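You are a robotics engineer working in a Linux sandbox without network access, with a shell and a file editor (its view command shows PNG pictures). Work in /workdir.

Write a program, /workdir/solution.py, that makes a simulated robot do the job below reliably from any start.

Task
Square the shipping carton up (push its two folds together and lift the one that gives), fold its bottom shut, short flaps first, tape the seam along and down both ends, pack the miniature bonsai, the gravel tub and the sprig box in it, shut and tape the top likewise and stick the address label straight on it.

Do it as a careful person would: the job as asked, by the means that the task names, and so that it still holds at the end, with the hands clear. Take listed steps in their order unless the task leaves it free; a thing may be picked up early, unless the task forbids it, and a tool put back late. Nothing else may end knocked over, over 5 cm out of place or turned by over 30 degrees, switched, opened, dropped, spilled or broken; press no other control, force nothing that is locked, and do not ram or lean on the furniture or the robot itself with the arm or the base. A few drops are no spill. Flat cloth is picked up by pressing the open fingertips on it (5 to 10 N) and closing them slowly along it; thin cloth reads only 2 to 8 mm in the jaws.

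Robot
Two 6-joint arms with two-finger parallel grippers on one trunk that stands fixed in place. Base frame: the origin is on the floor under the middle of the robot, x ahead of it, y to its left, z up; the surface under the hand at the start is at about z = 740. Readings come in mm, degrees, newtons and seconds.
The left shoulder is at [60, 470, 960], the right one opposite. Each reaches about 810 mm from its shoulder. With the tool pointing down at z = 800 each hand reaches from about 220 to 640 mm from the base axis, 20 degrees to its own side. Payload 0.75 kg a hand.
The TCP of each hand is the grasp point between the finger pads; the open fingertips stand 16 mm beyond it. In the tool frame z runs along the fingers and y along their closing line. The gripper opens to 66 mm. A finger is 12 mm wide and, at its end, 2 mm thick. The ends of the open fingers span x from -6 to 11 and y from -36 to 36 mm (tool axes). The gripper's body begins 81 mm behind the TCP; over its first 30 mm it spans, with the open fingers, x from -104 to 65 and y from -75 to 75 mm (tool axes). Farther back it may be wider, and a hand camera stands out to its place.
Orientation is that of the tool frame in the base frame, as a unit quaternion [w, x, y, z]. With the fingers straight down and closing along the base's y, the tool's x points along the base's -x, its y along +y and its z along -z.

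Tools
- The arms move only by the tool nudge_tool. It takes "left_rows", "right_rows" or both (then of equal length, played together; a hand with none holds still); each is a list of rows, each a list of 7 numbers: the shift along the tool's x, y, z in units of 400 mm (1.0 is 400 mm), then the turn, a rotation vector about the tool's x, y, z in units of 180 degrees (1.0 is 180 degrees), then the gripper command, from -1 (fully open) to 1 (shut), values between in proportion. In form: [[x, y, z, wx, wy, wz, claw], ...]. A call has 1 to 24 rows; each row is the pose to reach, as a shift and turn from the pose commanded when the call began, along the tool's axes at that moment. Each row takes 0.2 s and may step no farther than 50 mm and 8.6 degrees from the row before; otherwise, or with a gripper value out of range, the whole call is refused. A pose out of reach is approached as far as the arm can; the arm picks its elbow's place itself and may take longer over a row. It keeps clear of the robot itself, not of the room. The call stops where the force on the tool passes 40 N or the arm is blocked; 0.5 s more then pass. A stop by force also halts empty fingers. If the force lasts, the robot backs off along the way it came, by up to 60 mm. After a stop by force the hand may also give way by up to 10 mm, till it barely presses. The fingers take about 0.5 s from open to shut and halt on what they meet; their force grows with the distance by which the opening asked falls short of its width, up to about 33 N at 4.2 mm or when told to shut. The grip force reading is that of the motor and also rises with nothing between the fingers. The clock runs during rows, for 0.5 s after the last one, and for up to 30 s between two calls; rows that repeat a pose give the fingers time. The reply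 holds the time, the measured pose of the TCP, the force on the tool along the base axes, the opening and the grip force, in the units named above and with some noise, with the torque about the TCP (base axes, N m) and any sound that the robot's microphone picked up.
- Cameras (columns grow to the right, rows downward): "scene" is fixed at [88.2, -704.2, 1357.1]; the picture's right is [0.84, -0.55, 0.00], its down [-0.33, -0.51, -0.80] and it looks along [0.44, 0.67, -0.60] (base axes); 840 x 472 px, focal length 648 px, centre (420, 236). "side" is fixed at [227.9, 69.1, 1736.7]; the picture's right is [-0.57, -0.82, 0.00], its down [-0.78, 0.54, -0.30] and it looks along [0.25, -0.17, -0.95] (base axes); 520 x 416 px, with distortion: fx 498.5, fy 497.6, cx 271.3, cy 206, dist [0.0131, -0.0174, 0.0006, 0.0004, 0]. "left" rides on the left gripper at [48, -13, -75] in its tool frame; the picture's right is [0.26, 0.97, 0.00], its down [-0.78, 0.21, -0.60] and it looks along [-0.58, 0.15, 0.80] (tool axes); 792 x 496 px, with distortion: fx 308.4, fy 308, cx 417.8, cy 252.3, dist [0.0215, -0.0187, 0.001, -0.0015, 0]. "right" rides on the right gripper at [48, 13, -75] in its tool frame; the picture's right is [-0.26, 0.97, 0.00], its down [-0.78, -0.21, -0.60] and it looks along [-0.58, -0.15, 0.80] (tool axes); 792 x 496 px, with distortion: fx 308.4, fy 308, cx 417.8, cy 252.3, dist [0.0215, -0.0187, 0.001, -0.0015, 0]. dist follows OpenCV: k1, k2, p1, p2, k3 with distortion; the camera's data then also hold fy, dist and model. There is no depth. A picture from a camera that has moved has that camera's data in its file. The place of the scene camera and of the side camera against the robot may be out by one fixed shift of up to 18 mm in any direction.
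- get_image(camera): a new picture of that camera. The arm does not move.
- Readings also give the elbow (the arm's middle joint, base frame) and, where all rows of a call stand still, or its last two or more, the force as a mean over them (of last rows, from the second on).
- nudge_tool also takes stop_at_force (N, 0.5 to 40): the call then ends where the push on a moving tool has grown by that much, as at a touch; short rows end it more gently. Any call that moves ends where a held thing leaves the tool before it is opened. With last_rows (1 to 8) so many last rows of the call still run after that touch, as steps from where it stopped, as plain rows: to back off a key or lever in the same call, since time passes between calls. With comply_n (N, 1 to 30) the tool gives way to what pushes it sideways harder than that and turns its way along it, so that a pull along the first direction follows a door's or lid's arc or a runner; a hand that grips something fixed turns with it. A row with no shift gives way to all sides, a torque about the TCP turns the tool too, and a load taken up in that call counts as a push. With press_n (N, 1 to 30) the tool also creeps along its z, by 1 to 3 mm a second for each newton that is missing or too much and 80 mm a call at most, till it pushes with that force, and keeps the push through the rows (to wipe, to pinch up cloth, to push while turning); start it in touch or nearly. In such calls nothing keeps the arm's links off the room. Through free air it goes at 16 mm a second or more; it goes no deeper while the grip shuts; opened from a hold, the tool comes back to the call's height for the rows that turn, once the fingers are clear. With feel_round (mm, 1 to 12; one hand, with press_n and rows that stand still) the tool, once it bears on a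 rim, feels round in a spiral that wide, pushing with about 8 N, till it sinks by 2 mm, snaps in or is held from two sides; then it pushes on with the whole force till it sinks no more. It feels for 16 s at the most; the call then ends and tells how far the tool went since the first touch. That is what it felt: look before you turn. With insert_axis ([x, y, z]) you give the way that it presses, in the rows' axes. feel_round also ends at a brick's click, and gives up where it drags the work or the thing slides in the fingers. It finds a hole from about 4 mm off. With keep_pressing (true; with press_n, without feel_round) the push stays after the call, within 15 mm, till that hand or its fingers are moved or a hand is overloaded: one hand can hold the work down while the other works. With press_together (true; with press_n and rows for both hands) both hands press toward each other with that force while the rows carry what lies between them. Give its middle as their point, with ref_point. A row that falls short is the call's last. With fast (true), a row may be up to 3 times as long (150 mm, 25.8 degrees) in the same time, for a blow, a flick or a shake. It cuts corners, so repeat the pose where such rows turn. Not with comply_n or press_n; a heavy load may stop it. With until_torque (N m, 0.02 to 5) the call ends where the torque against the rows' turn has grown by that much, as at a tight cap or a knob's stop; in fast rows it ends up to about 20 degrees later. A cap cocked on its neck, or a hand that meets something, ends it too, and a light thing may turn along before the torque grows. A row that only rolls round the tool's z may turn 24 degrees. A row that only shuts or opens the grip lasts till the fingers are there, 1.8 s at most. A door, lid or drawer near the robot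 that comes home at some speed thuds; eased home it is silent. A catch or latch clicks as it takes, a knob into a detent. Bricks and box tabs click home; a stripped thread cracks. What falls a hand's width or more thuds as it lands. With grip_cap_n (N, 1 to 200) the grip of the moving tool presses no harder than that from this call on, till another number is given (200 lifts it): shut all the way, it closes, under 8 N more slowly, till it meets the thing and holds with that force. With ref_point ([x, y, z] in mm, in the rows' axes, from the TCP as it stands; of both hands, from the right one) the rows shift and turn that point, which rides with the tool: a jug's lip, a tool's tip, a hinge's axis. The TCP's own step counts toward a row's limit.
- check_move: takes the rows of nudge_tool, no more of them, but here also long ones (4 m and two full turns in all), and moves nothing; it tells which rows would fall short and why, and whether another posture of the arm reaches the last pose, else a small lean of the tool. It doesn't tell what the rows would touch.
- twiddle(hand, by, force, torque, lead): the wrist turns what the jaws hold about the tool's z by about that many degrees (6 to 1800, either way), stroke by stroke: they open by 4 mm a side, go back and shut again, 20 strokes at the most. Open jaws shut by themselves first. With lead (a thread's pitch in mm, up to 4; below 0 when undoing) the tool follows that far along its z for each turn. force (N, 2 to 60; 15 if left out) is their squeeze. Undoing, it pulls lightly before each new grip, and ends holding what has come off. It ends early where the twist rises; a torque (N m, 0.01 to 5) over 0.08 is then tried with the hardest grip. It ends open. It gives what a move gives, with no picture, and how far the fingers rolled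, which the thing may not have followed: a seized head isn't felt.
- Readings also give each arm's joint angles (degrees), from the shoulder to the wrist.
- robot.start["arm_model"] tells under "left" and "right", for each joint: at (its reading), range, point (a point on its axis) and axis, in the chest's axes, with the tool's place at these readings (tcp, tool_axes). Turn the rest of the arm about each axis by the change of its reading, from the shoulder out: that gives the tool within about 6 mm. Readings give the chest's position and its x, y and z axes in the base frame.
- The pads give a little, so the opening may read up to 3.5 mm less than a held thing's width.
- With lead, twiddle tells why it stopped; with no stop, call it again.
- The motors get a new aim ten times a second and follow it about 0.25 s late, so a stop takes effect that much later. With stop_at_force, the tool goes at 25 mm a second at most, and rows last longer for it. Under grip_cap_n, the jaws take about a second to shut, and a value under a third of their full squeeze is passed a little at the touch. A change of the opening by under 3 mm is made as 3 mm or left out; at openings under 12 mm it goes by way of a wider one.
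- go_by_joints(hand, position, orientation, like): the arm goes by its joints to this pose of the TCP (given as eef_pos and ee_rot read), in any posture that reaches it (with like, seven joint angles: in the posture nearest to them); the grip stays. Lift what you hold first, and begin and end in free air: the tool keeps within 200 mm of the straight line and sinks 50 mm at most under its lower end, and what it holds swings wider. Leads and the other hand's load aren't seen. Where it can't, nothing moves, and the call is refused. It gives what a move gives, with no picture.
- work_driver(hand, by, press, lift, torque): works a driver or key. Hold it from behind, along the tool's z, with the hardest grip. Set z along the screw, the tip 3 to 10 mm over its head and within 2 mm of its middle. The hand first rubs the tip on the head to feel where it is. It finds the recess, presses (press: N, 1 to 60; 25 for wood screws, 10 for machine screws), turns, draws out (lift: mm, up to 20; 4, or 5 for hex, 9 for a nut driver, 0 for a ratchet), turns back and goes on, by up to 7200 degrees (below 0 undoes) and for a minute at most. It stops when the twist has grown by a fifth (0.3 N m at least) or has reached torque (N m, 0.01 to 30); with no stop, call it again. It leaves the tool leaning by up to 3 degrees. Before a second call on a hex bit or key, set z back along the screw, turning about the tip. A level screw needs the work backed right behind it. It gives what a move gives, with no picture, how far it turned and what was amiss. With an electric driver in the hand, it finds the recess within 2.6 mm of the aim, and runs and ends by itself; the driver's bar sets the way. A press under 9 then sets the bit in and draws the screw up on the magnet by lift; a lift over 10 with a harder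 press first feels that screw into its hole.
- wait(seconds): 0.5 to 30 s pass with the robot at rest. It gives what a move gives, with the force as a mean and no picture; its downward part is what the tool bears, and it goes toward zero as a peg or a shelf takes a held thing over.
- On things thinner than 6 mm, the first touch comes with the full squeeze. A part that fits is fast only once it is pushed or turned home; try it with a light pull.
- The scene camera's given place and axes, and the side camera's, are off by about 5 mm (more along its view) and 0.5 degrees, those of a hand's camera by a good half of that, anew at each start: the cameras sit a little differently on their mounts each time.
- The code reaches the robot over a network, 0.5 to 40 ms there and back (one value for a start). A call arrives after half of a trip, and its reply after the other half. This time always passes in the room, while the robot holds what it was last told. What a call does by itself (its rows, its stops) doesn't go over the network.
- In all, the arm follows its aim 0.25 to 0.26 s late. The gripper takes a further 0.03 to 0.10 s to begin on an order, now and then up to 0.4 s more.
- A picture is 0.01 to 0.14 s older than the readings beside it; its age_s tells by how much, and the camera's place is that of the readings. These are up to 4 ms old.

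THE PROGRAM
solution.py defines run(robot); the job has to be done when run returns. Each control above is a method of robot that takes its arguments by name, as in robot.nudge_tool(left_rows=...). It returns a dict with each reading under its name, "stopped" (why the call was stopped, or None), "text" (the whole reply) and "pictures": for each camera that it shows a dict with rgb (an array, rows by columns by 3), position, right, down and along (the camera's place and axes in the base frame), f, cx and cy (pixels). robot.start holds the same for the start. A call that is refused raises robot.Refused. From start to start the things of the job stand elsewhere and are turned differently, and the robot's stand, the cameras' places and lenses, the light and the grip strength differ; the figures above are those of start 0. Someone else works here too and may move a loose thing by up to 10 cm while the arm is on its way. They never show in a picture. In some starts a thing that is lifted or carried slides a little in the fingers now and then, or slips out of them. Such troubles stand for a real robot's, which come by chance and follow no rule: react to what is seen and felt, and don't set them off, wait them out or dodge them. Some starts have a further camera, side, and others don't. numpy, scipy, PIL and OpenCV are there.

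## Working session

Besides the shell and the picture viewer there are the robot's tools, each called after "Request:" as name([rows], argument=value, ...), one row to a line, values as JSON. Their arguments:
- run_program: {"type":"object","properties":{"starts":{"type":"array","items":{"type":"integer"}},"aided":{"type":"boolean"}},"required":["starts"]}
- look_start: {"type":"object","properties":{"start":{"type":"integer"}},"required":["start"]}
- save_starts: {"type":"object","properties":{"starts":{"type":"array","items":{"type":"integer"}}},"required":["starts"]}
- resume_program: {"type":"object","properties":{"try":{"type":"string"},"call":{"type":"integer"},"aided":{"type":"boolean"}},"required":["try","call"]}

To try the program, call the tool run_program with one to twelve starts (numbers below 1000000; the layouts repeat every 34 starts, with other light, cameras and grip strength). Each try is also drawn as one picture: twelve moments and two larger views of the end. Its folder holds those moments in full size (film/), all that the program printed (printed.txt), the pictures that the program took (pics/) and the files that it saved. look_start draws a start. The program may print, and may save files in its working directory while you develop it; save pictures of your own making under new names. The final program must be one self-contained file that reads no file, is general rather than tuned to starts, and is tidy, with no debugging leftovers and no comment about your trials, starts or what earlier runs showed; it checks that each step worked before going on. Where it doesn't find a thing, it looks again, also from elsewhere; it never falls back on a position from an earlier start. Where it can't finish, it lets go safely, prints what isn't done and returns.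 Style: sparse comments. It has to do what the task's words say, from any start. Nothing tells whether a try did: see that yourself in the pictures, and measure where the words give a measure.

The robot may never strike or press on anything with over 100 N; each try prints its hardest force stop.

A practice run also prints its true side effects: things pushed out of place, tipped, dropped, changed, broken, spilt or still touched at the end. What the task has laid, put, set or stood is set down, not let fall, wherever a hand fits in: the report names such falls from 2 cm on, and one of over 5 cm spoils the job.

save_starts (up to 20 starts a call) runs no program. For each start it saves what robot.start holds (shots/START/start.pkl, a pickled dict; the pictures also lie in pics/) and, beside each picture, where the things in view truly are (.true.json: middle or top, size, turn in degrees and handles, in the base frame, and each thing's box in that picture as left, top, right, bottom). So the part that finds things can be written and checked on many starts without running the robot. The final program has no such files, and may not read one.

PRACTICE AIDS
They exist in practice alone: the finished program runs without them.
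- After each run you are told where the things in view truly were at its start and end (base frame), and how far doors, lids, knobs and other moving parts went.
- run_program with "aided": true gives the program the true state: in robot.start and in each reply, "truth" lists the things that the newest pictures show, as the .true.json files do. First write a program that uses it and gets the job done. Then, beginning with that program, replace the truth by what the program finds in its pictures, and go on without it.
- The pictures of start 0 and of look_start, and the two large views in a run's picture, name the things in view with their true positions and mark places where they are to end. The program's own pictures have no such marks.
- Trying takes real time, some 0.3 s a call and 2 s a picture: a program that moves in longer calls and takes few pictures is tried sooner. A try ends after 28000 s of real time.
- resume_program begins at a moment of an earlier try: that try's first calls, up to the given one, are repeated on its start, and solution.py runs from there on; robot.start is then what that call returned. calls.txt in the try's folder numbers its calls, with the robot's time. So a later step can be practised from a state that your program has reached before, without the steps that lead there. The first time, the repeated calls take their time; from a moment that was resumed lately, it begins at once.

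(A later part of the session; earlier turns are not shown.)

```bash
cd /workdir && cat src/k_pack.py src/y_run.py
```

```text
#: Packing
SLOTS={'sprig box':(-62,0,7.5),'gravel tub':(79,180,7.5),'bonsai':(17,180,4.5)}
SPLAYED={'left':'back','right':'front'}
def splay_pose(carton,hand,style,angle,back=0.):
    """A hand pinching the top edge of a long flap."""
    lean,roll=style; upward=UP*cos(angle)-carton.wall(SPLAYED[hand])[1]*sin(angle); along=-SIDE[hand]*carton.d
    return carton.flap(SPLAYED[hand],angle,66+back,0,np.interp(lean,[35,55],[20,45])*SIDE[hand]),frame(along*sin(lean)-upward*cos(lean),cross(upward,along))@rz(roll)
def splay_move(hand,goal=None):
    def path(carton,style):
        first=getattr(carton,SPLAYED[hand]); last=carton.toward(goal or carton,1)
        return [splay_pose(carton,hand,style,first,35),splay_pose(carton,hand,style,first),*(splay_pose(last,hand,style,angle) for angle in(first,-22,-45))]
    return Move(hand,path,list(product((55,45,35),(0,180))),44)
def in_carton(carton,name,place,style,u):
    """An item's place in the carton, with the heading that spares the wrist a long turn."""
    head=place[2]+bearing(carton.mid-shoulder('left'))-bearing(spot(place)-shoulder('left'))
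    return np.array([*carton.at(u,0,0)[:2],head+wrap(carton.head+SLOTS[KIND[name]][1]-style[0]-head)])
def lowering(carton,name,place,style):
    """From over the rim to the carton's floor, passing clear of the end walls."""
    u,_,floor=SLOTS[KIND[name]]; clear=np.clip(u,-52,68)
    return [above(grasp_pose(in_carton(carton,name,place,style,u),style),z) for u,z in((min(clear,20),200),(clear,130),(clear,floor+14),(u,floor+4),(u,floor))]
def packing(carton,name,place,style):
    over=in_carton(carton,name,place,style,np.clip(SLOTS[KIND[name]][0],-52,20))
    return [*(above(grasp_pose(place,style),z) for z in(0,100)),*carrying(place,over,style,200)]
def pack_move(name,place):
    def path(carton,style): return [grasp_pose(place,style,95),*packing(carton,name,place,style)[::2],*lowering(carton,name,place,style)[:3]]
    return Move('left',path,grasp_styles('left',name,place,True),66,(name,),2)
def packing_place(rig):
    splayed=Carton(375,25,-80,closed_below=True).but(front=-20,back=-20)
    return station(rig,[*(pack_move(name,rig.places[name]) for name in items_out(rig)),*map(splay_move,HANDS),*FLAP_MOVES],splayed,range(345,466,15),range(-20,101,15),range(-100,-64,5))
def is_splayed(carton): return max(carton.front,carton.back)<-10
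def splay(rig):
    """Carries the carton to where it is packed and bends its long flaps outward, to let the gripper in."""
    if is_splayed(rig.carton): return
    goal=packing_place(rig); within_reach(rig,[splay_move(hand,goal) for hand in HANDS],packing_place); carton,*styles=approach(rig,*(splay_move(hand,goal) for hand in HANDS)); goal=carton.toward(goal.but(shear=carton.shear),1)
    def poses(state,t=0.,back=0.): return {h:splay_pose(state,h,style,getattr(carton,SPLAYED[h])*(1-t)-45*t,back) for h,style in zip(HANDS,styles)}
    def follow(steps): rig.play({h:[step[h] for step in steps] for h in HANDS})
    rig.move_both(poses(carton,0,30)); rig.settle(*HANDS); rig.move_both(poses(carton),15); rig.settle(*HANDS); pinch(rig,HANDS)
    follow([poses(carton.toward(goal,t)) for t in np.linspace(0,1,int(apart(carton,goal)/12)+2)[1:]])
    for hand in HANDS: out=goal.wall(SPLAYED[hand])[1]; rig[hand].exert(out*3-UP*2,cross(UP,out)*.35)
    follow([poses(goal,t) for t in np.linspace(0,1,10)[1:]]); rig.wait(5); DBG_LOOK('splayed')
    for hand in HANDS: rig[hand].exert(); rig[hand].held=None
    follow([poses(goal,t) for t in np.linspace(1,.45,6)[1:]]); rig.grip(HANDS,24,3); rig.move_both(poses(goal,.45,50),15); expect(rig,goal.but(front=-20,back=-20))
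    rest(rig,'right')
    if not is_splayed(track(rig,loose=('front','back'))): raise Trouble('the long flaps do not stay out')
def is_packed(rig,name):
    """Whether the item's colour is seen inside the carton."""
    carton=rig.carton; points=np.array([[carton.at(u,v,-20) for u in range(-100,101,5)] for v in range(-65,66,5)])
    def seen(views): return any((view.past(carton).votes(THINGS[name].marks[0][0],points)[0]>0).sum()>25 for view in views)
    return seen(rig.look('left')) or seen(look_at(rig,'left',carton.mid,distances=(330,400),downs=(88,78)))
def pack(rig,item):
    if item in rig.packed: return
    if not can_make(rig,[pack_move(known_as(rig,item),rig.places[item])]): make_room(rig)
    name=known_as(rig,item); move=pack_move(name,rig.places[name]); within_reach(rig,[move],packing_place); least=min(move.best(rig,rig.carton)[0],0)-5
    def plan(place):
        rating,style=pack_move(name,place).best(rig,rig.carton)
        if rating<least: raise Trouble(f'the {item} has been moved to where it cannot be packed from')
        return [style]
    style,=take(rig,'left',name,plan); place=rig.places[name]
    path=packing(rig.carton,name,place,style); rig.move('left',*path[2],step=20); rig.play({'left':path[3:]}); rig.settle('left',tolerance=2,tries=2)
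    carton=rig.carton
    if apart(carton,track(rig,('right',)))>20 or not rig.packed: carton=rig.carton
    expect(rig,carton); path=lowering(carton,name,place,style); rig.move('left',*path[0]); rig.move('left',*path[1],step=20); rig.settle('left'); DBG_LOOK('in',of=item,cam='left')
    rig.move('left',*path[2],step=10); rig.settle('left'); DBG_LOOK('low',of=item,cam='left'); set_down(rig,'left',path[4]); DBG(MISS('left'))
    rig.move('left',*path[2]); rig.move('left',*path[1],step=25); rig.move('left',*path[0],step=25); DBG_LOOK('out',inside=item,cam='left')
    if not is_packed(rig,item): raise Trouble(f'the {item} is not in the carton')
    rig.packed.append(item)

#: The job
def taping_place(rig):
    carrying=[cage_move(hand,start=rig.carton) for hand in HANDS] if rig.carton.front>70 else[carry_move(rig.carton)]
    later=LABEL_MOVES if rig.carton.closed_below else[cage_move(hand,goal=UPRIGHT) for hand in HANDS]
    return station(rig,[*carrying,HOLD_MOVE,*STROKE_MOVES,*later],rig.carton.but(x=380,y=-175,head=-50,shear=90),range(345,466,15),range(-210,-104,15),range(-65,-34,5))
def fold_flaps(rig):
    """Folds the short flaps in, then the long ones, and brings the carton to where it is taped."""
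    if rig.carton.back<BENT:
        if not rig.carton.closed_below and abs(rig.carton.shear-90)>8: square(rig)
        within_reach(rig,FLAP_MOVES,packing_place if rig.carton.closed_below else shear_bench); fold_short_flaps(rig); crease(rig,'back')
        rig['right'].hold(None); rig.withdraw(right=UP*60+rig.carton.d*25); rest(rig,'right'); expect(rig,rig.carton.but(right=85)); track(rig)
    if rig.carton.front<BENT: crease(rig,'front',taping_place(rig))
def tape(rig):
    fold_flaps(rig); within_reach(rig,(HOLD_MOVE,*STROKE_MOVES),taping_place); hold_shut(rig)
    if not can_make(rig,STROKE_MOVES,least=-7): raise Trouble('the carton has slid out of reach')
    take_gun(rig); lay_tape(rig)
def finish(rig):
    for hand in HANDS: rest(rig,hand)
def let_go(rig):
    """Frees the hands from the carton, draws them clear and puts back what they hold."""
    top=max(origin[2]+(centres+halves)[:,2].max() for name,(origin,_,centres,halves) in rig.things.items() if name!='leaflet')
    for hand,arm in rig.arms.items():
        arm.exert(); arm.goal=None
        if arm.held=='carton': arm.hold(None)
    for hand in HANDS:
        with suppress(Trouble): rig[hand].held or rig.grip([hand],max(rig[hand].gap,46))
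    for shift in(lambda arm:UP*12-arm.pose[1][:,2]*45*(not arm.held),lambda arm:UP*np.clip(top+70-arm.pose[0][2],0,250)):
        for hand,arm in rig.arms.items():
            with suppress(Trouble): rig.withdraw(**{hand:shift(arm)})
    for hand,arm in rig.arms.items():
        with suppress(Trouble):
            if KIND.get(arm.held) in ITEMS: put_back(rig,hand)
            if arm.held=='tape gun': put_gun(rig)
            rest(rig,hand)
def recover(rig):
    """After a failed step: clears the hands, then looks at the carton and for whatever has slipped out."""
    let_go(rig)
    if any(KIND.get(arm.held) in ITEMS for arm in rig.arms.values()): raise Trouble('an item could not be put back')
    if rig.carton is None: return
    review(rig)
    rig.things={name:thing for name,thing in rig.things.items() if KIND.get(name) not in rig.astray}
    for name in FIRST_SEEN:
        if known_as(rig,name) or name in rig.packed or name in(KIND.get(arm.held) for arm in rig.arms.values()): continue
        if name in ITEMS and rig.carton.closed_below and is_packed(rig,name): rig.packed.append(name)
        else: find(rig,name)
    if 'tape gun' in rig.astray and not rig['right'].held: right_gun(rig); rest(rig,'right')
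    for name in set(items_out(rig))&set(ROLLED): stand_item(rig,name)
STEPS=(('find the things',survey),('make room for the carton',make_room),('open the carton',open_tube),('stand it up',stand_up),('square it',square),
 ('fold the bottom flaps',fold_flaps),('tape the bottom',tape),('put the tape gun back',put_gun),('turn the carton over',turn_over),('spread the top flaps',splay),
 *((f'pack the {item}',partial(pack,item=item)) for item in ITEMS),('fold the top flaps',fold_flaps),('tape the top',tape),('put the tape gun back again',put_gun),('stick the label on',stick_label),('move the hands clear',finish))
ATTEMPTS=6
def run(robot):
    rig=Rig(robot)
    for number,(name,step) in enumerate(STEPS):
        if DBG_SKIP(rig,number): continue
        for arm in rig.arms.values(): arm.margin=0.
        for attempt in range(ATTEMPTS):
            try:
                if attempt: recover(rig)
                step(rig); break
            except Exception as trouble: print(f'Trouble in the step "{name}": {trouble}'); DBG_TRACE()
        else:
            with suppress(Exception): let_go(rig)
            print('Not done:',', '.join(name for name,_ in STEPS[number:-1])); return
    print('The carton is packed, taped and labelled.')
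```

View /workdir/runs/136_start265/film.png

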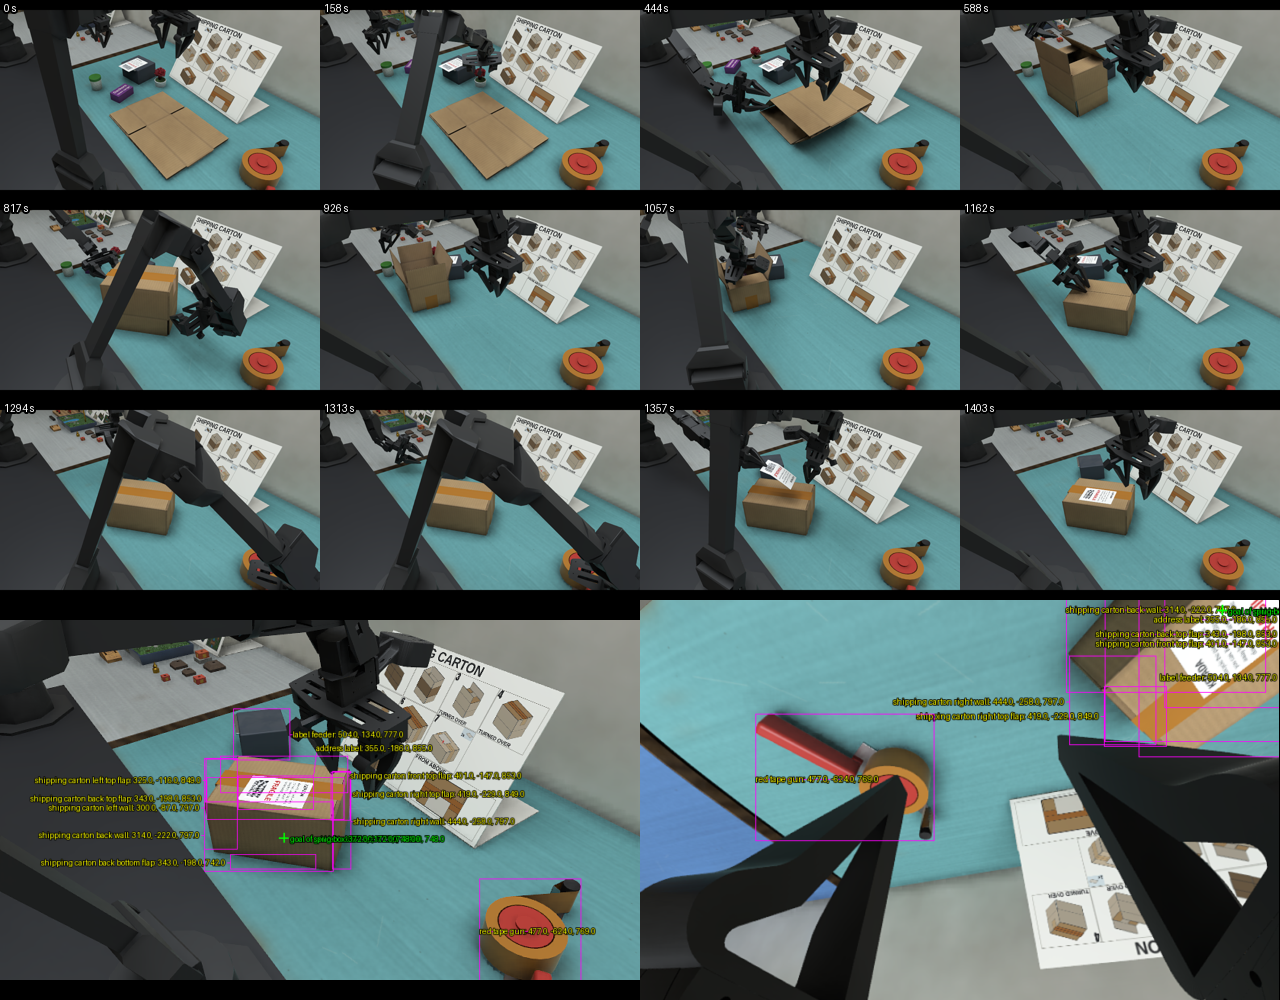

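View /workdir/runs/136_start264/film.png

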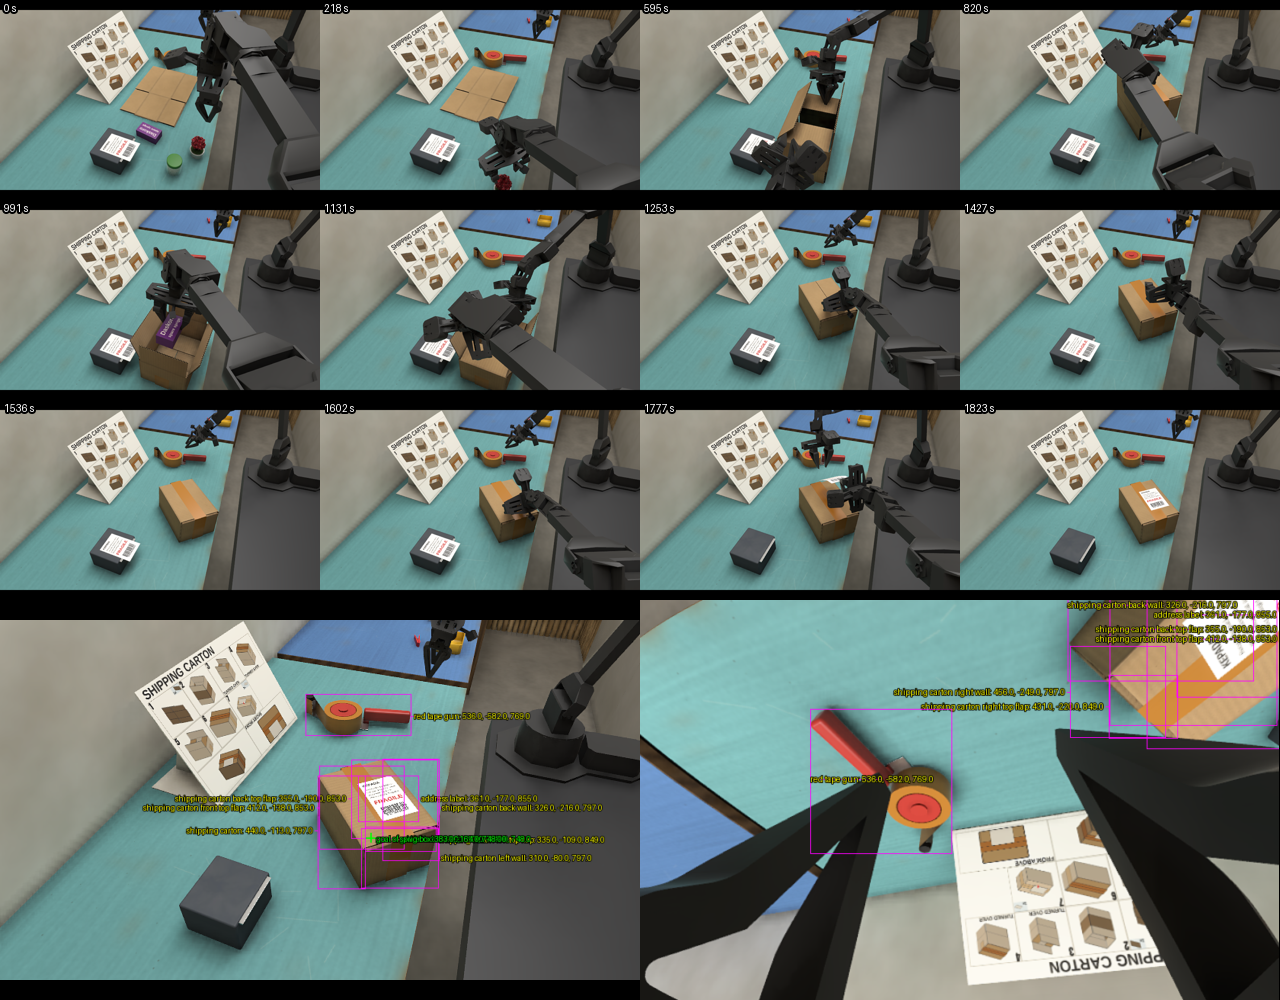

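View /workdir/runs/136_start266/film.png

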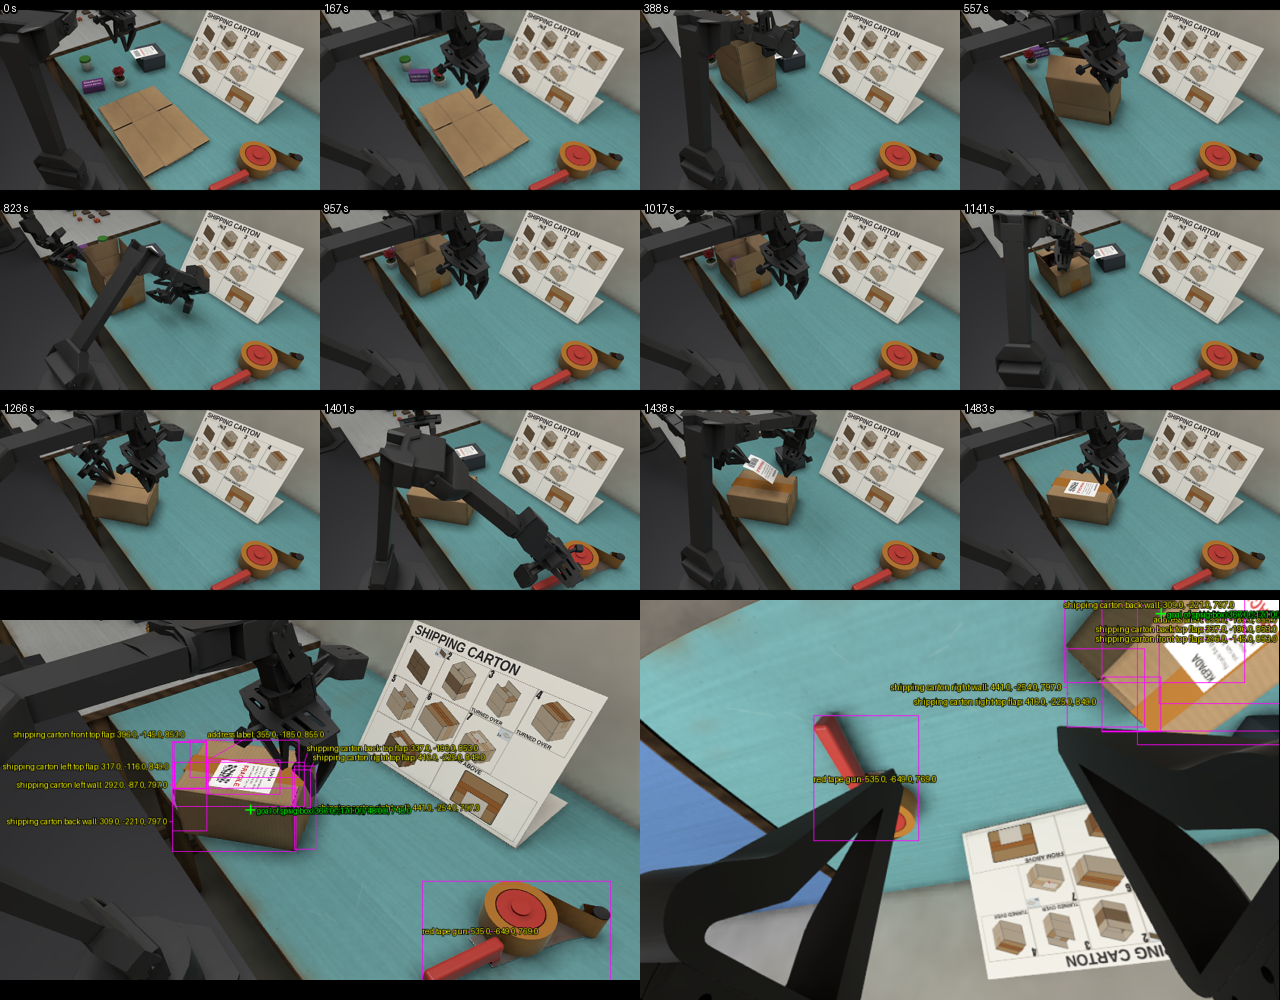

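```bash
cd /workdir && ls runs/136_start264/film runs/136_start265/pics | head -30; ls runs/136_start265/pics | grep scene | tr '\n' ' '; python3 - <<'E'
import cv2,glob,numpy as np
fs=sorted(glob.glob('runs/136_start264/film/*.png'))[7:12]
ims=[cv2.imread(f) for f in fs]; print([i.shape for i in ims])
c=[cv2.resize(i[130:390,390:680],None,fx=1.7,fy=1.7,interpolation=cv2.INTER_CUBIC) for i in ims]
c.append(c[0]*0)
cv2.imwrite('tmp/m.png',np.vstack([np.hstack(c[:3]),np.hstack(c[3:])]))
E
```

```text
runs/136_start264/film:
00_0s.png
01_218s.png
02_595s.png
03_820s.png
04_991s.png
05_1131s.png
06_1253s.png
07_1427s.png
08_1536s.png
09_1602s.png
10_1777s.png
11_1823s.png

runs/136_start265/pics:
000_left.json
000_left.png
000_right.json
000_right.png
000_scene.json
000_scene.png
000_side.json
000_side.png
001_scene.json
001_scene.png
002_left.json
002_left.png
003_right.json
003_right.png
009_scene.json
000_scene.json 000_scene.png 001_scene.json 001_scene.png 009_scene.json 009_scene.png 080_scene.json 080_scene.png 097_scene.json 097_scene.png 1063_scene.json 1063_scene.png 1074_scene.json 1074_scene.png 1078_scene.json 1078_scene.png 1081_scene.json 1081_scene.png 1085_scene.json 1085_scene.png 1088_scene.json 1088_scene.png 1091_scene.json 1091_scene.png 110_scene.json 110_scene.png 1112_scene.json 1112_scene.png 1116_scene.json 1116_scene.png 1146_scene.json 1146_scene.png 1149_scene.json 1149_scene.png 127_scene.json 127_scene.png 142_scene.json 142_scene.png 152_scene.json 152_scene.png 157_scene.json 157_scene.png 163_scene.json 163_scene.png 169_scene.json 169_scene.png 179_scene.json 179_scene.png 188_scene.json 188_scene.png 203_scene.json 203_scene.png 208_scene.json 208_scene.png 241_scene.json 241_scene.png 247_scene.json 247_scene.png 254_scene.json 254_scene.png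 277_scene.json 277_scene.png 296_scene.json 296_scene.png 307_scene.json 307_scene.png 321_scene.json 321_scene.png 327_scene.json 327_scene.png 339_scene.json 339_scene.png 344_scene.json 344_scene.png 358_scene.json 358_scene.png 363_scene.json 363_scene.png 378_scene.json 378_scene.png 387_scene.json 387_scene.png 407_scene.json 407_scene.png 412_scene.json 412_scene.png 417_scene.json 417_scene.png 438_scene.json 438_scene.png 448_scene.json 448_scene.png 470_scene.json 470_scene.png 475_scene.json 475_scene.png 631_scene.json 631_scene.png 642_scene.json 642_scene.png 653_scene.json 653_scene.png 669_scene.json 669_scene.png 680_scene.json 680_scene.png 699_scene.json 699_scene.png 707_scene.json 707_scene.png 715_scene.json 715_scene.png 736_scene.json 736_scene.png 743_scene.json 743_scene.png 761_scene.json 761_scene.png 772_scene.json 772_scene.png 796_scene.json 796_scene.png 809_scene.json 809_scene.png 814_scene.json 814_scene.png 825_scene.json 825_scene.png 834_scene.json 834_scene.png 848_scene.json 848_scene.png 853_scene.json 853_scene.png 857_scene.json 857_scene.png 880_scene.json 880_scene.png 890_scene.json 890_scene.png 910_scene.json 910_scene.png 915_scene.json 915_scene.png [(400, 640, 3), (400, 640, 3), (400, 640, 3), (400, 640, 3), (400, 640, 3)]
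```

View /workdir/tmp/m.png

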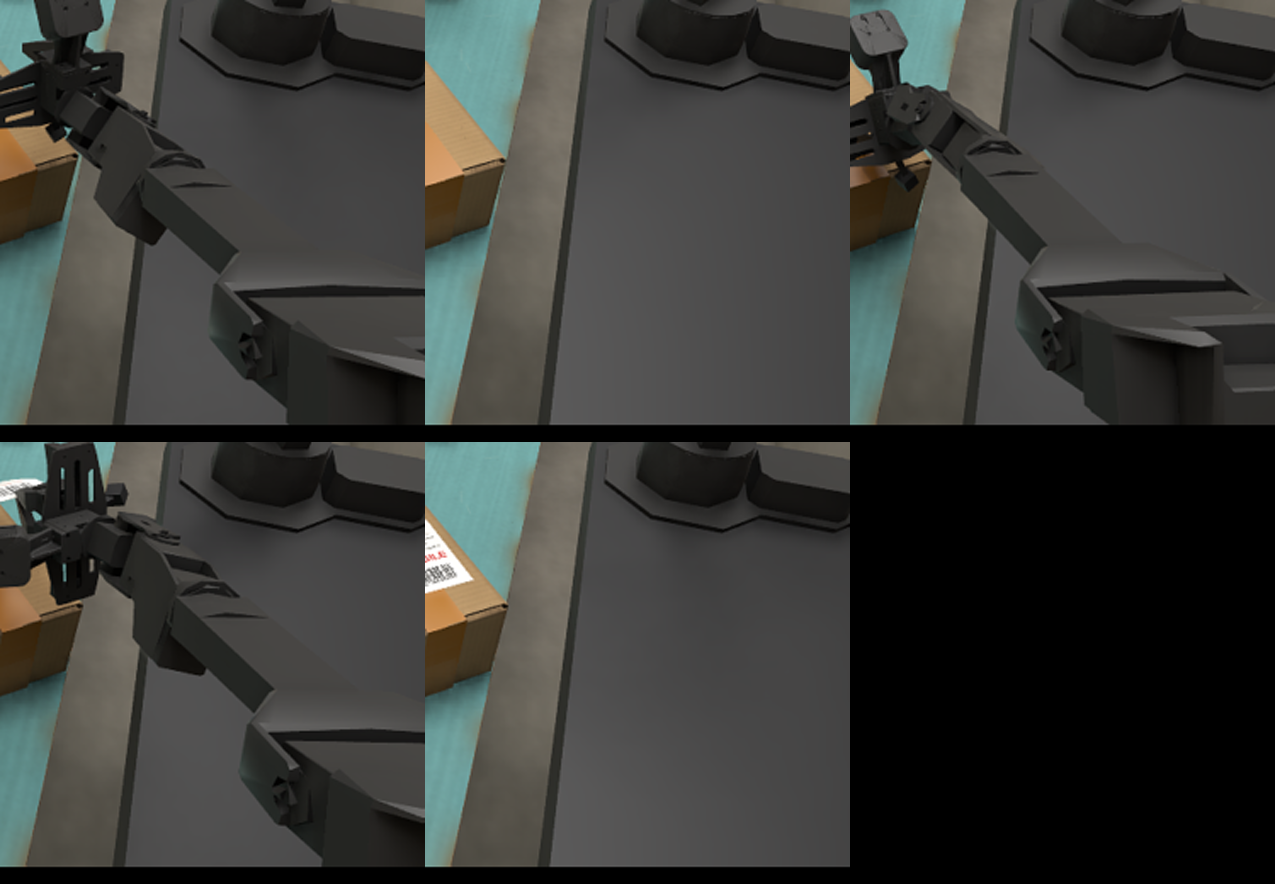

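```bash
cd /workdir && ./bd && python3 - <<'E'
import cv2,glob,numpy as np
fs=sorted(glob.glob('runs/136_start264/film/*.png'))[7:12]
ims=[cv2.imread(f) for f in fs]
c=[cv2.resize(i[110:300,290:460],None,fx=2.3,fy=2.3,interpolation=cv2.INTER_CUBIC) for i in ims]
cv2.imwrite('tmp/m.png',np.hstack([c[0],c[1],c[4]]))
E
```

```text
(no output)
```

View /workdir/tmp/m.png

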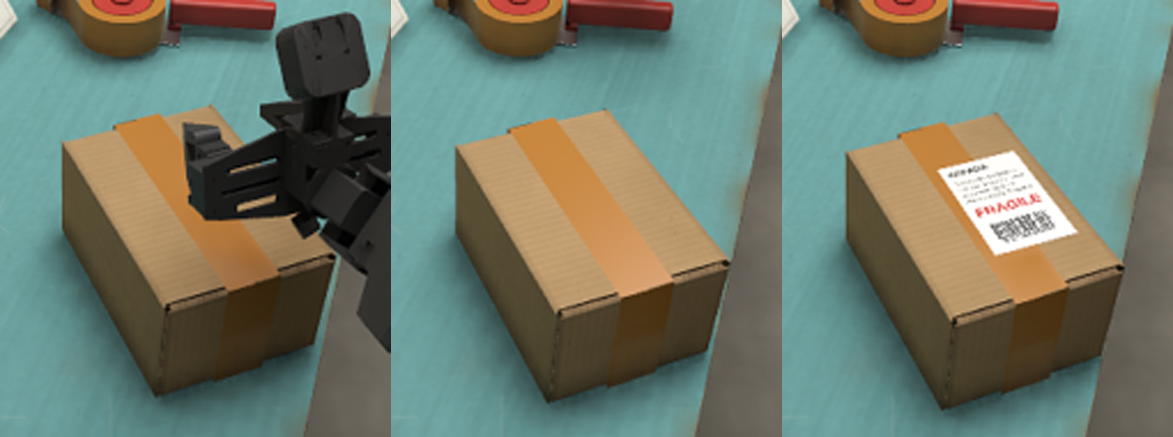

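Request:
run_program(starts=[264,265,266], aided=true)

```text
start 264: the program ran to its end; ended at 1433 s after 1188 calls; force stops 0; side effects: none; picture: runs/137_start264/film.png
truly, at the start (base frame, mm): shipping carton middle [536.0, -219.0, 742.0], turned -94.0 degrees; miniature bonsai middle [299.0, -10.0, 783.0], turned 30.0 degrees; shipping carton inside top [486.0, -216.0, 818.0], turned -94.0 degrees; gravel tub middle [360.0, 81.0, 771.0], turned 124.0 degrees; sprig box middle [495.0, -29.0, 757.0], turned -11.0 degrees; address label middle [547.0, 102.0, 815.0], turned -93.0 degrees; shipping carton back bottom flap middle [433.0, -363.0, 751.0], turned to 0.0 degrees (shut 90.0, open 0.0); shipping carton front bottom flap middle [442.0, -213.0, 742.0], turned to 0.0 degrees (shut 90.0, open 0.0); shipping carton left bottom flap middle [448.0, -179.0, 748.0], turned to 0.0 degrees (shut 90.0, open 0.0); shipping carton back wall middle [526.0, -369.0, 751.0], turned to 178.0 degrees (shut 90.0, open 0.0); shipping carton left wall middle [538.0, -184.0, 748.0], turned to 2.0 degrees (shut 90.0, open 0.0); label feeder middle [573.0, 101.0, 777.0], turned -93.0 degrees; shipping carton back top flap middle [620.0, -375.0, 751.0], turned to 0.0 degrees (shut 90.0, open 0.0)
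truly, at the end (base frame, mm): shipping carton middle [451.0, -124.0, 797.0], turned -49.0 degrees; miniature bonsai middle [404.0, -183.0, 788.0], turned 94.0 degrees; shipping carton inside top [393.0, -175.0, 748.0], turned -49.0 degrees; gravel tub middle [443.0, -234.0, 778.0], turned -85.0 degrees; sprig box middle [350.0, -130.0, 765.0], turned -52.0 degrees; address label middle [373.0, -187.0, 855.0], turned -140.0 degrees; shipping carton right top flap middle [442.0, -231.0, 849.0], turned to 89.9 degrees (shut 90.0, open 0.0); shipping carton back top flap middle [365.0, -201.0, 853.0], turned to 90.3 degrees (shut 90.0, open 0.0); shipping carton back wall middle [336.0, -226.0, 797.0], turned to 90.7 degrees (shut 90.0, open 0.0); shipping carton right wall middle [467.0, -260.0, 797.0], turned to 89.3 degrees (shut 90.0, open 0.0); shipping carton front top flap middle [423.0, -149.0, 853.0], turned to 90.2 degrees (shut 90.0, open 0.0); shipping carton left top flap middle [346.0, -120.0, 849.0], turned to 90.0 degrees (shut 90.0, open 0.0); shipping carton back bottom flap middle [365.0, -201.0, 742.0], turned to 90.0 degrees (shut 90.0, open 0.0); red tape gun middle [533.0, -583.0, 769.0], turned 11.0 degrees; shipping carton left wall middle [320.0, -91.0, 797.0], turned to 89.3 degrees (shut 90.0, open 0.0); shipping carton front bottom flap middle [423.0, -149.0, 742.0], turned to 90.0 degrees (shut 90.0, open 0.0)
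truly, parts that move: shipping carton back bottom flap turns from 90 (shut) to 0 (open) degrees: 0 at the start, -4.3 to 90.3 on the way, 90 at the end; shipping carton front bottom flap turns from 90 (shut) to 0 (open) degrees: 0 at the start, -4.5 to 90.3 on the way, 90 at the end; shipping carton left bottom flap turns from 90 (shut) to 0 (open) degrees: 0 at the start, 0 to 141.6 on the way, 89.7 at the end; shipping carton back wall turns from 90 (shut) to 0 (open) degrees: 178 at the start, 45 to 178 on the way, 90.7 at the end; shipping carton left wall turns from 90 (shut) to 0 (open) degrees: 2 at the start, 2 to 135 on the way, 89.3 at the end; shipping carton back top flap turns from 90 (shut) to 0 (open) degrees: 0 at the start, -44.5 to 90.3 on the way, 90.3 at the end; shipping carton front top flap turns from 90 (shut) to 0 (open) degrees: 0 at the start, -44.7 to 90.3 on the way, 90.2 at the end; shipping carton left top flap turns from 90 (shut) to 0 (open) degrees: 0 at the start, 0 to 141 on the way, 90 at the end

start 265: the program ran to its end; ended at 1642 s after 1346 calls; force stops 0; side effects: none; picture: runs/137_start265/film.png
truly, at the start (base frame, mm): shipping carton middle [405.0, -197.0, 742.0], turned -90.0 degrees; miniature bonsai middle [561.0, -34.0, 783.0], turned 139.0 degrees; shipping carton inside top [356.0, -197.0, 818.0], turned -90.0 degrees; gravel tub middle [317.0, 118.0, 771.0], turned -7.0 degrees; sprig box middle [378.0, -8.0, 757.0], turned 18.0 degrees; address label middle [496.0, 87.0, 815.0], turned -81.0 degrees; label feeder middle [522.0, 91.0, 777.0], turned -81.0 degrees; shipping carton back wall middle [406.0, -347.0, 751.0], turned to 178.0 degrees (shut 90.0, open 0.0); shipping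 carton left bottom flap middle [315.0, -162.0, 748.0], turned to 0.0 degrees (shut 90.0, open 0.0); shipping carton left wall middle [405.0, -162.0, 748.0], turned to 2.0 degrees (shut 90.0, open 0.0); shipping carton back top flap middle [499.0, -346.0, 751.0], turned to 0.0 degrees (shut 90.0, open 0.0); shipping carton right wall middle [406.0, -382.0, 744.0], turned to 2.0 degrees (shut 90.0, open 0.0); shipping carton back bottom flap middle [312.0, -347.0, 751.0], turned to 0.0 degrees (shut 90.0, open 0.0); shipping carton right top flap middle [496.0, -382.0, 744.0], turned to -0.0 degrees (shut 90.0, open 0.0); shipping carton right bottom flap middle [316.0, -382.0, 744.0], turned to -0.0 degrees (shut 90.0, open 0.0); shipping carton front top flap middle [499.0, -197.0, 742.0], turned to 0.0 degrees (shut 90.0, open 0.0)
truly, at the end (base frame, mm): miniature bonsai middle [378.0, -186.0, 788.0], turned -20.0 degrees; shipping carton inside top [365.0, -175.0, 748.0], turned -49.0 degrees; gravel tub middle [418.0, -234.0, 778.0], turned 178.0 degrees; sprig box middle [325.0, -131.0, 765.0], turned -50.0 degrees; address label middle [353.0, -193.0, 855.0], turned -141.0 degrees; shipping carton right top flap middle [414.0, -231.0, 849.0], turned to 90.0 degrees (shut 90.0, open 0.0); shipping carton back top flap middle [336.0, -201.0, 853.0], turned to 90.3 degrees (shut 90.0, open 0.0); shipping carton back wall middle [307.0, -226.0, 797.0], turned to 90.2 degrees (shut 90.0, open 0.0); shipping carton right wall middle [438.0, -260.0, 797.0], turned to 89.8 degrees (shut 90.0, open 0.0); shipping carton front top flap middle [395.0, -150.0, 853.0], turned to 90.2 degrees (shut 90.0, open 0.0); shipping carton left top flap middle [317.0, -120.0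, 849.0], turned to 90.0 degrees (shut 90.0, open 0.0); red tape gun middle [476.0, -625.0, 769.0], turned 31.0 degrees; shipping carton back bottom flap middle [336.0, -201.0, 742.0], turned to 90.0 degrees (shut 90.0, open 0.0); shipping carton front bottom flap middle [395.0, -150.0, 742.0], turned to 90.0 degrees (shut 90.0, open 0.0); shipping carton left wall middle [292.0, -91.0, 797.0], turned to 89.8 degrees (shut 90.0, open 0.0); shipping carton left bottom flap middle [317.0, -120.0, 745.0], turned to 89.7 degrees (shut 90.0, open 0.0)
truly, parts that move: shipping carton back wall turns from 90 (shut) to 0 (open) degrees: 178 at the start, 48.3 to 178 on the way, 90.2 at the end; shipping carton left bottom flap turns from 90 (shut) to 0 (open) degrees: 0 at the start, -0.3 to 141.9 on the way, 89.7 at the end; shipping carton left wall turns from 90 (shut) to 0 (open) degrees: 2 at the start, 2 to 131.7 on the way, 89.8 at the end; shipping carton back top flap turns from 90 (shut) to 0 (open) degrees: 0 at the start, -44.3 to 90.3 on the way, 90.3 at the end; shipping carton right wall turns from 90 (shut) to 0 (open) degrees: 2 at the start, 2 to 131.7 on the way, 89.8 at the end; shipping carton back bottom flap turns from 90 (shut) to 0 (open) degrees: 0 at the start, -4.7 to 90.3 on the way, 90 at the end; shipping carton right top flap turns from 90 (shut) to 0 (open) degrees: -0 at the start, -0.8 to 106.9 on the way, 90 at the end; shipping carton right bottom flap turns from 90 (shut) to 0 (open) degrees: -0 at the start, -3.5 to 141.1 on the way, 89.7 at the end

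start 266: the program ran to its end; ended at 1302 s after 1094 calls; force stops 0; side effects: none; picture: runs/137_start266/film.png
truly, at the start (base frame, mm): shipping carton middle [397.0, -230.0, 742.0], turned -93.0 degrees; miniature bonsai middle [422.0, -22.0, 783.0], turned 123.0 degrees; shipping carton inside top [347.0, -227.0, 818.0], turned -93.0 degrees; gravel tub middle [349.0, 168.0, 771.0], turned 180.0 degrees; sprig box middle [312.0, 10.0, 757.0], turned -19.0 degrees; address label middle [589.0, 32.0, 815.0], turned -102.0 degrees; shipping carton left wall middle [399.0, -195.0, 748.0], turned to 2.0 degrees (shut 90.0, open 0.0); shipping carton left bottom flap middle [309.0, -190.0, 748.0], turned to 0.0 degrees (shut 90.0, open 0.0); shipping carton front bottom flap middle [303.0, -225.0, 742.0], turned to 0.0 degrees (shut 90.0, open 0.0); shipping carton left top flap middle [488.0, -199.0, 748.0], turned to 0.0 degrees (shut 90.0, open 0.0); shipping carton front top flap middle [491.0, -235.0, 742.0], turned to 0.0 degrees (shut 90.0, open 0.0); shipping carton back wall middle [389.0, -380.0, 751.0], turned to 178.0 degrees (shut 90.0, open 0.0); shipping carton back bottom flap middle [296.0, -375.0, 751.0], turned to 0.0 degrees (shut 90.0, open 0.0); shipping carton right wall middle [388.0, -415.0, 744.0], turned to 2.0 degrees (shut 90.0, open 0.0); shipping carton right bottom flap middle [298.0, -410.0, 744.0], turned to -0.0 degrees (shut 90.0, open 0.0); shipping carton back top flap middle [483.0, -384.0, 751.0], turned to 0.0 degrees (shut 90.0, open 0.0)
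truly, at the end (base frame, mm): miniature bonsai middle [381.0, -180.0, 788.0], turned -49.0 degrees; shipping carton inside top [370.0, -170.0, 748.0], turned -49.0 degrees; gravel tub middle [425.0, -227.0, 778.0], turned -22.0 degrees; sprig box middle [331.0, -127.0, 765.0], turned -51.0 degrees; address label middle [354.0, -181.0, 855.0], turned -139.0 degrees; shipping carton right top flap middle [418.0, -226.0, 849.0], turned to 90.0 degrees (shut 90.0, open 0.0); shipping carton back top flap middle [341.0, -196.0, 853.0], turned to 90.3 degrees (shut 90.0, open 0.0); shipping carton back wall middle [312.0, -221.0, 797.0], turned to 90.4 degrees (shut 90.0, open 0.0); shipping carton right wall middle [443.0, -255.0, 797.0], turned to 89.6 degrees (shut 90.0, open 0.0); shipping carton front top flap middle [399.0, -145.0, 853.0], turned to 90.2 degrees (shut 90.0, open 0.0); shipping carton left top flap middle [322.0, -115.0, 849.0], turned to 90.0 degrees (shut 90.0, open 0.0); shipping carton back bottom flap middle [341.0, -196.0, 742.0], turned to 90.0 degrees (shut 90.0, open 0.0); shipping carton front bottom flap middle [399.0, -145.0, 742.0], turned to 90.0 degrees (shut 90.0, open 0.0); shipping carton left wall middle [296.0, -86.0, 797.0], turned to 89.6 degrees (shut 90.0, open 0.0); shipping carton left bottom flap middle [322.0, -115.0, 745.0], turned to 89.7 degrees (shut 90.0, open 0.0); red tape gun middle [534.0, -648.0, 769.0], turned -11.0 degrees
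truly, parts that move: shipping carton left wall turns from 90 (shut) to 0 (open) degrees: 2 at the start, 2 to 135 on the way, 89.6 at the end; shipping carton left bottom flap turns from 90 (shut) to 0 (open) degrees: 0 at the start, 0 to 141.4 on the way, 89.7 at the end; shipping carton front bottom flap turns from 90 (shut) to 0 (open) degrees: 0 at the start, -4 to 90.3 on the way, 90 at the end; shipping carton left top flap turns from 90 (shut) to 0 (open) degrees: 0 at the start, 0 to 141.4 on the way, 90 at the end; shipping carton front top flap turns from 90 (shut) to 0 (open) degrees: 0 at the start, -45 to 90.3 on the way, 90.2 at the end; shipping carton back wall turns from 90 (shut) to 0 (open) degrees: 178 at the start, 45 to 178 on the way, 90.4 at the end; shipping carton back bottom flap turns from 90 (shut) to 0 (open) degrees: 0 at the start, -6.1 to 90.3 on the way, 90 at the end; shipping carton right wall turns from 90 (shut) to 0 (open) degrees: 2 at the start, 2 to 135 on the way, 89.6 at the end
```

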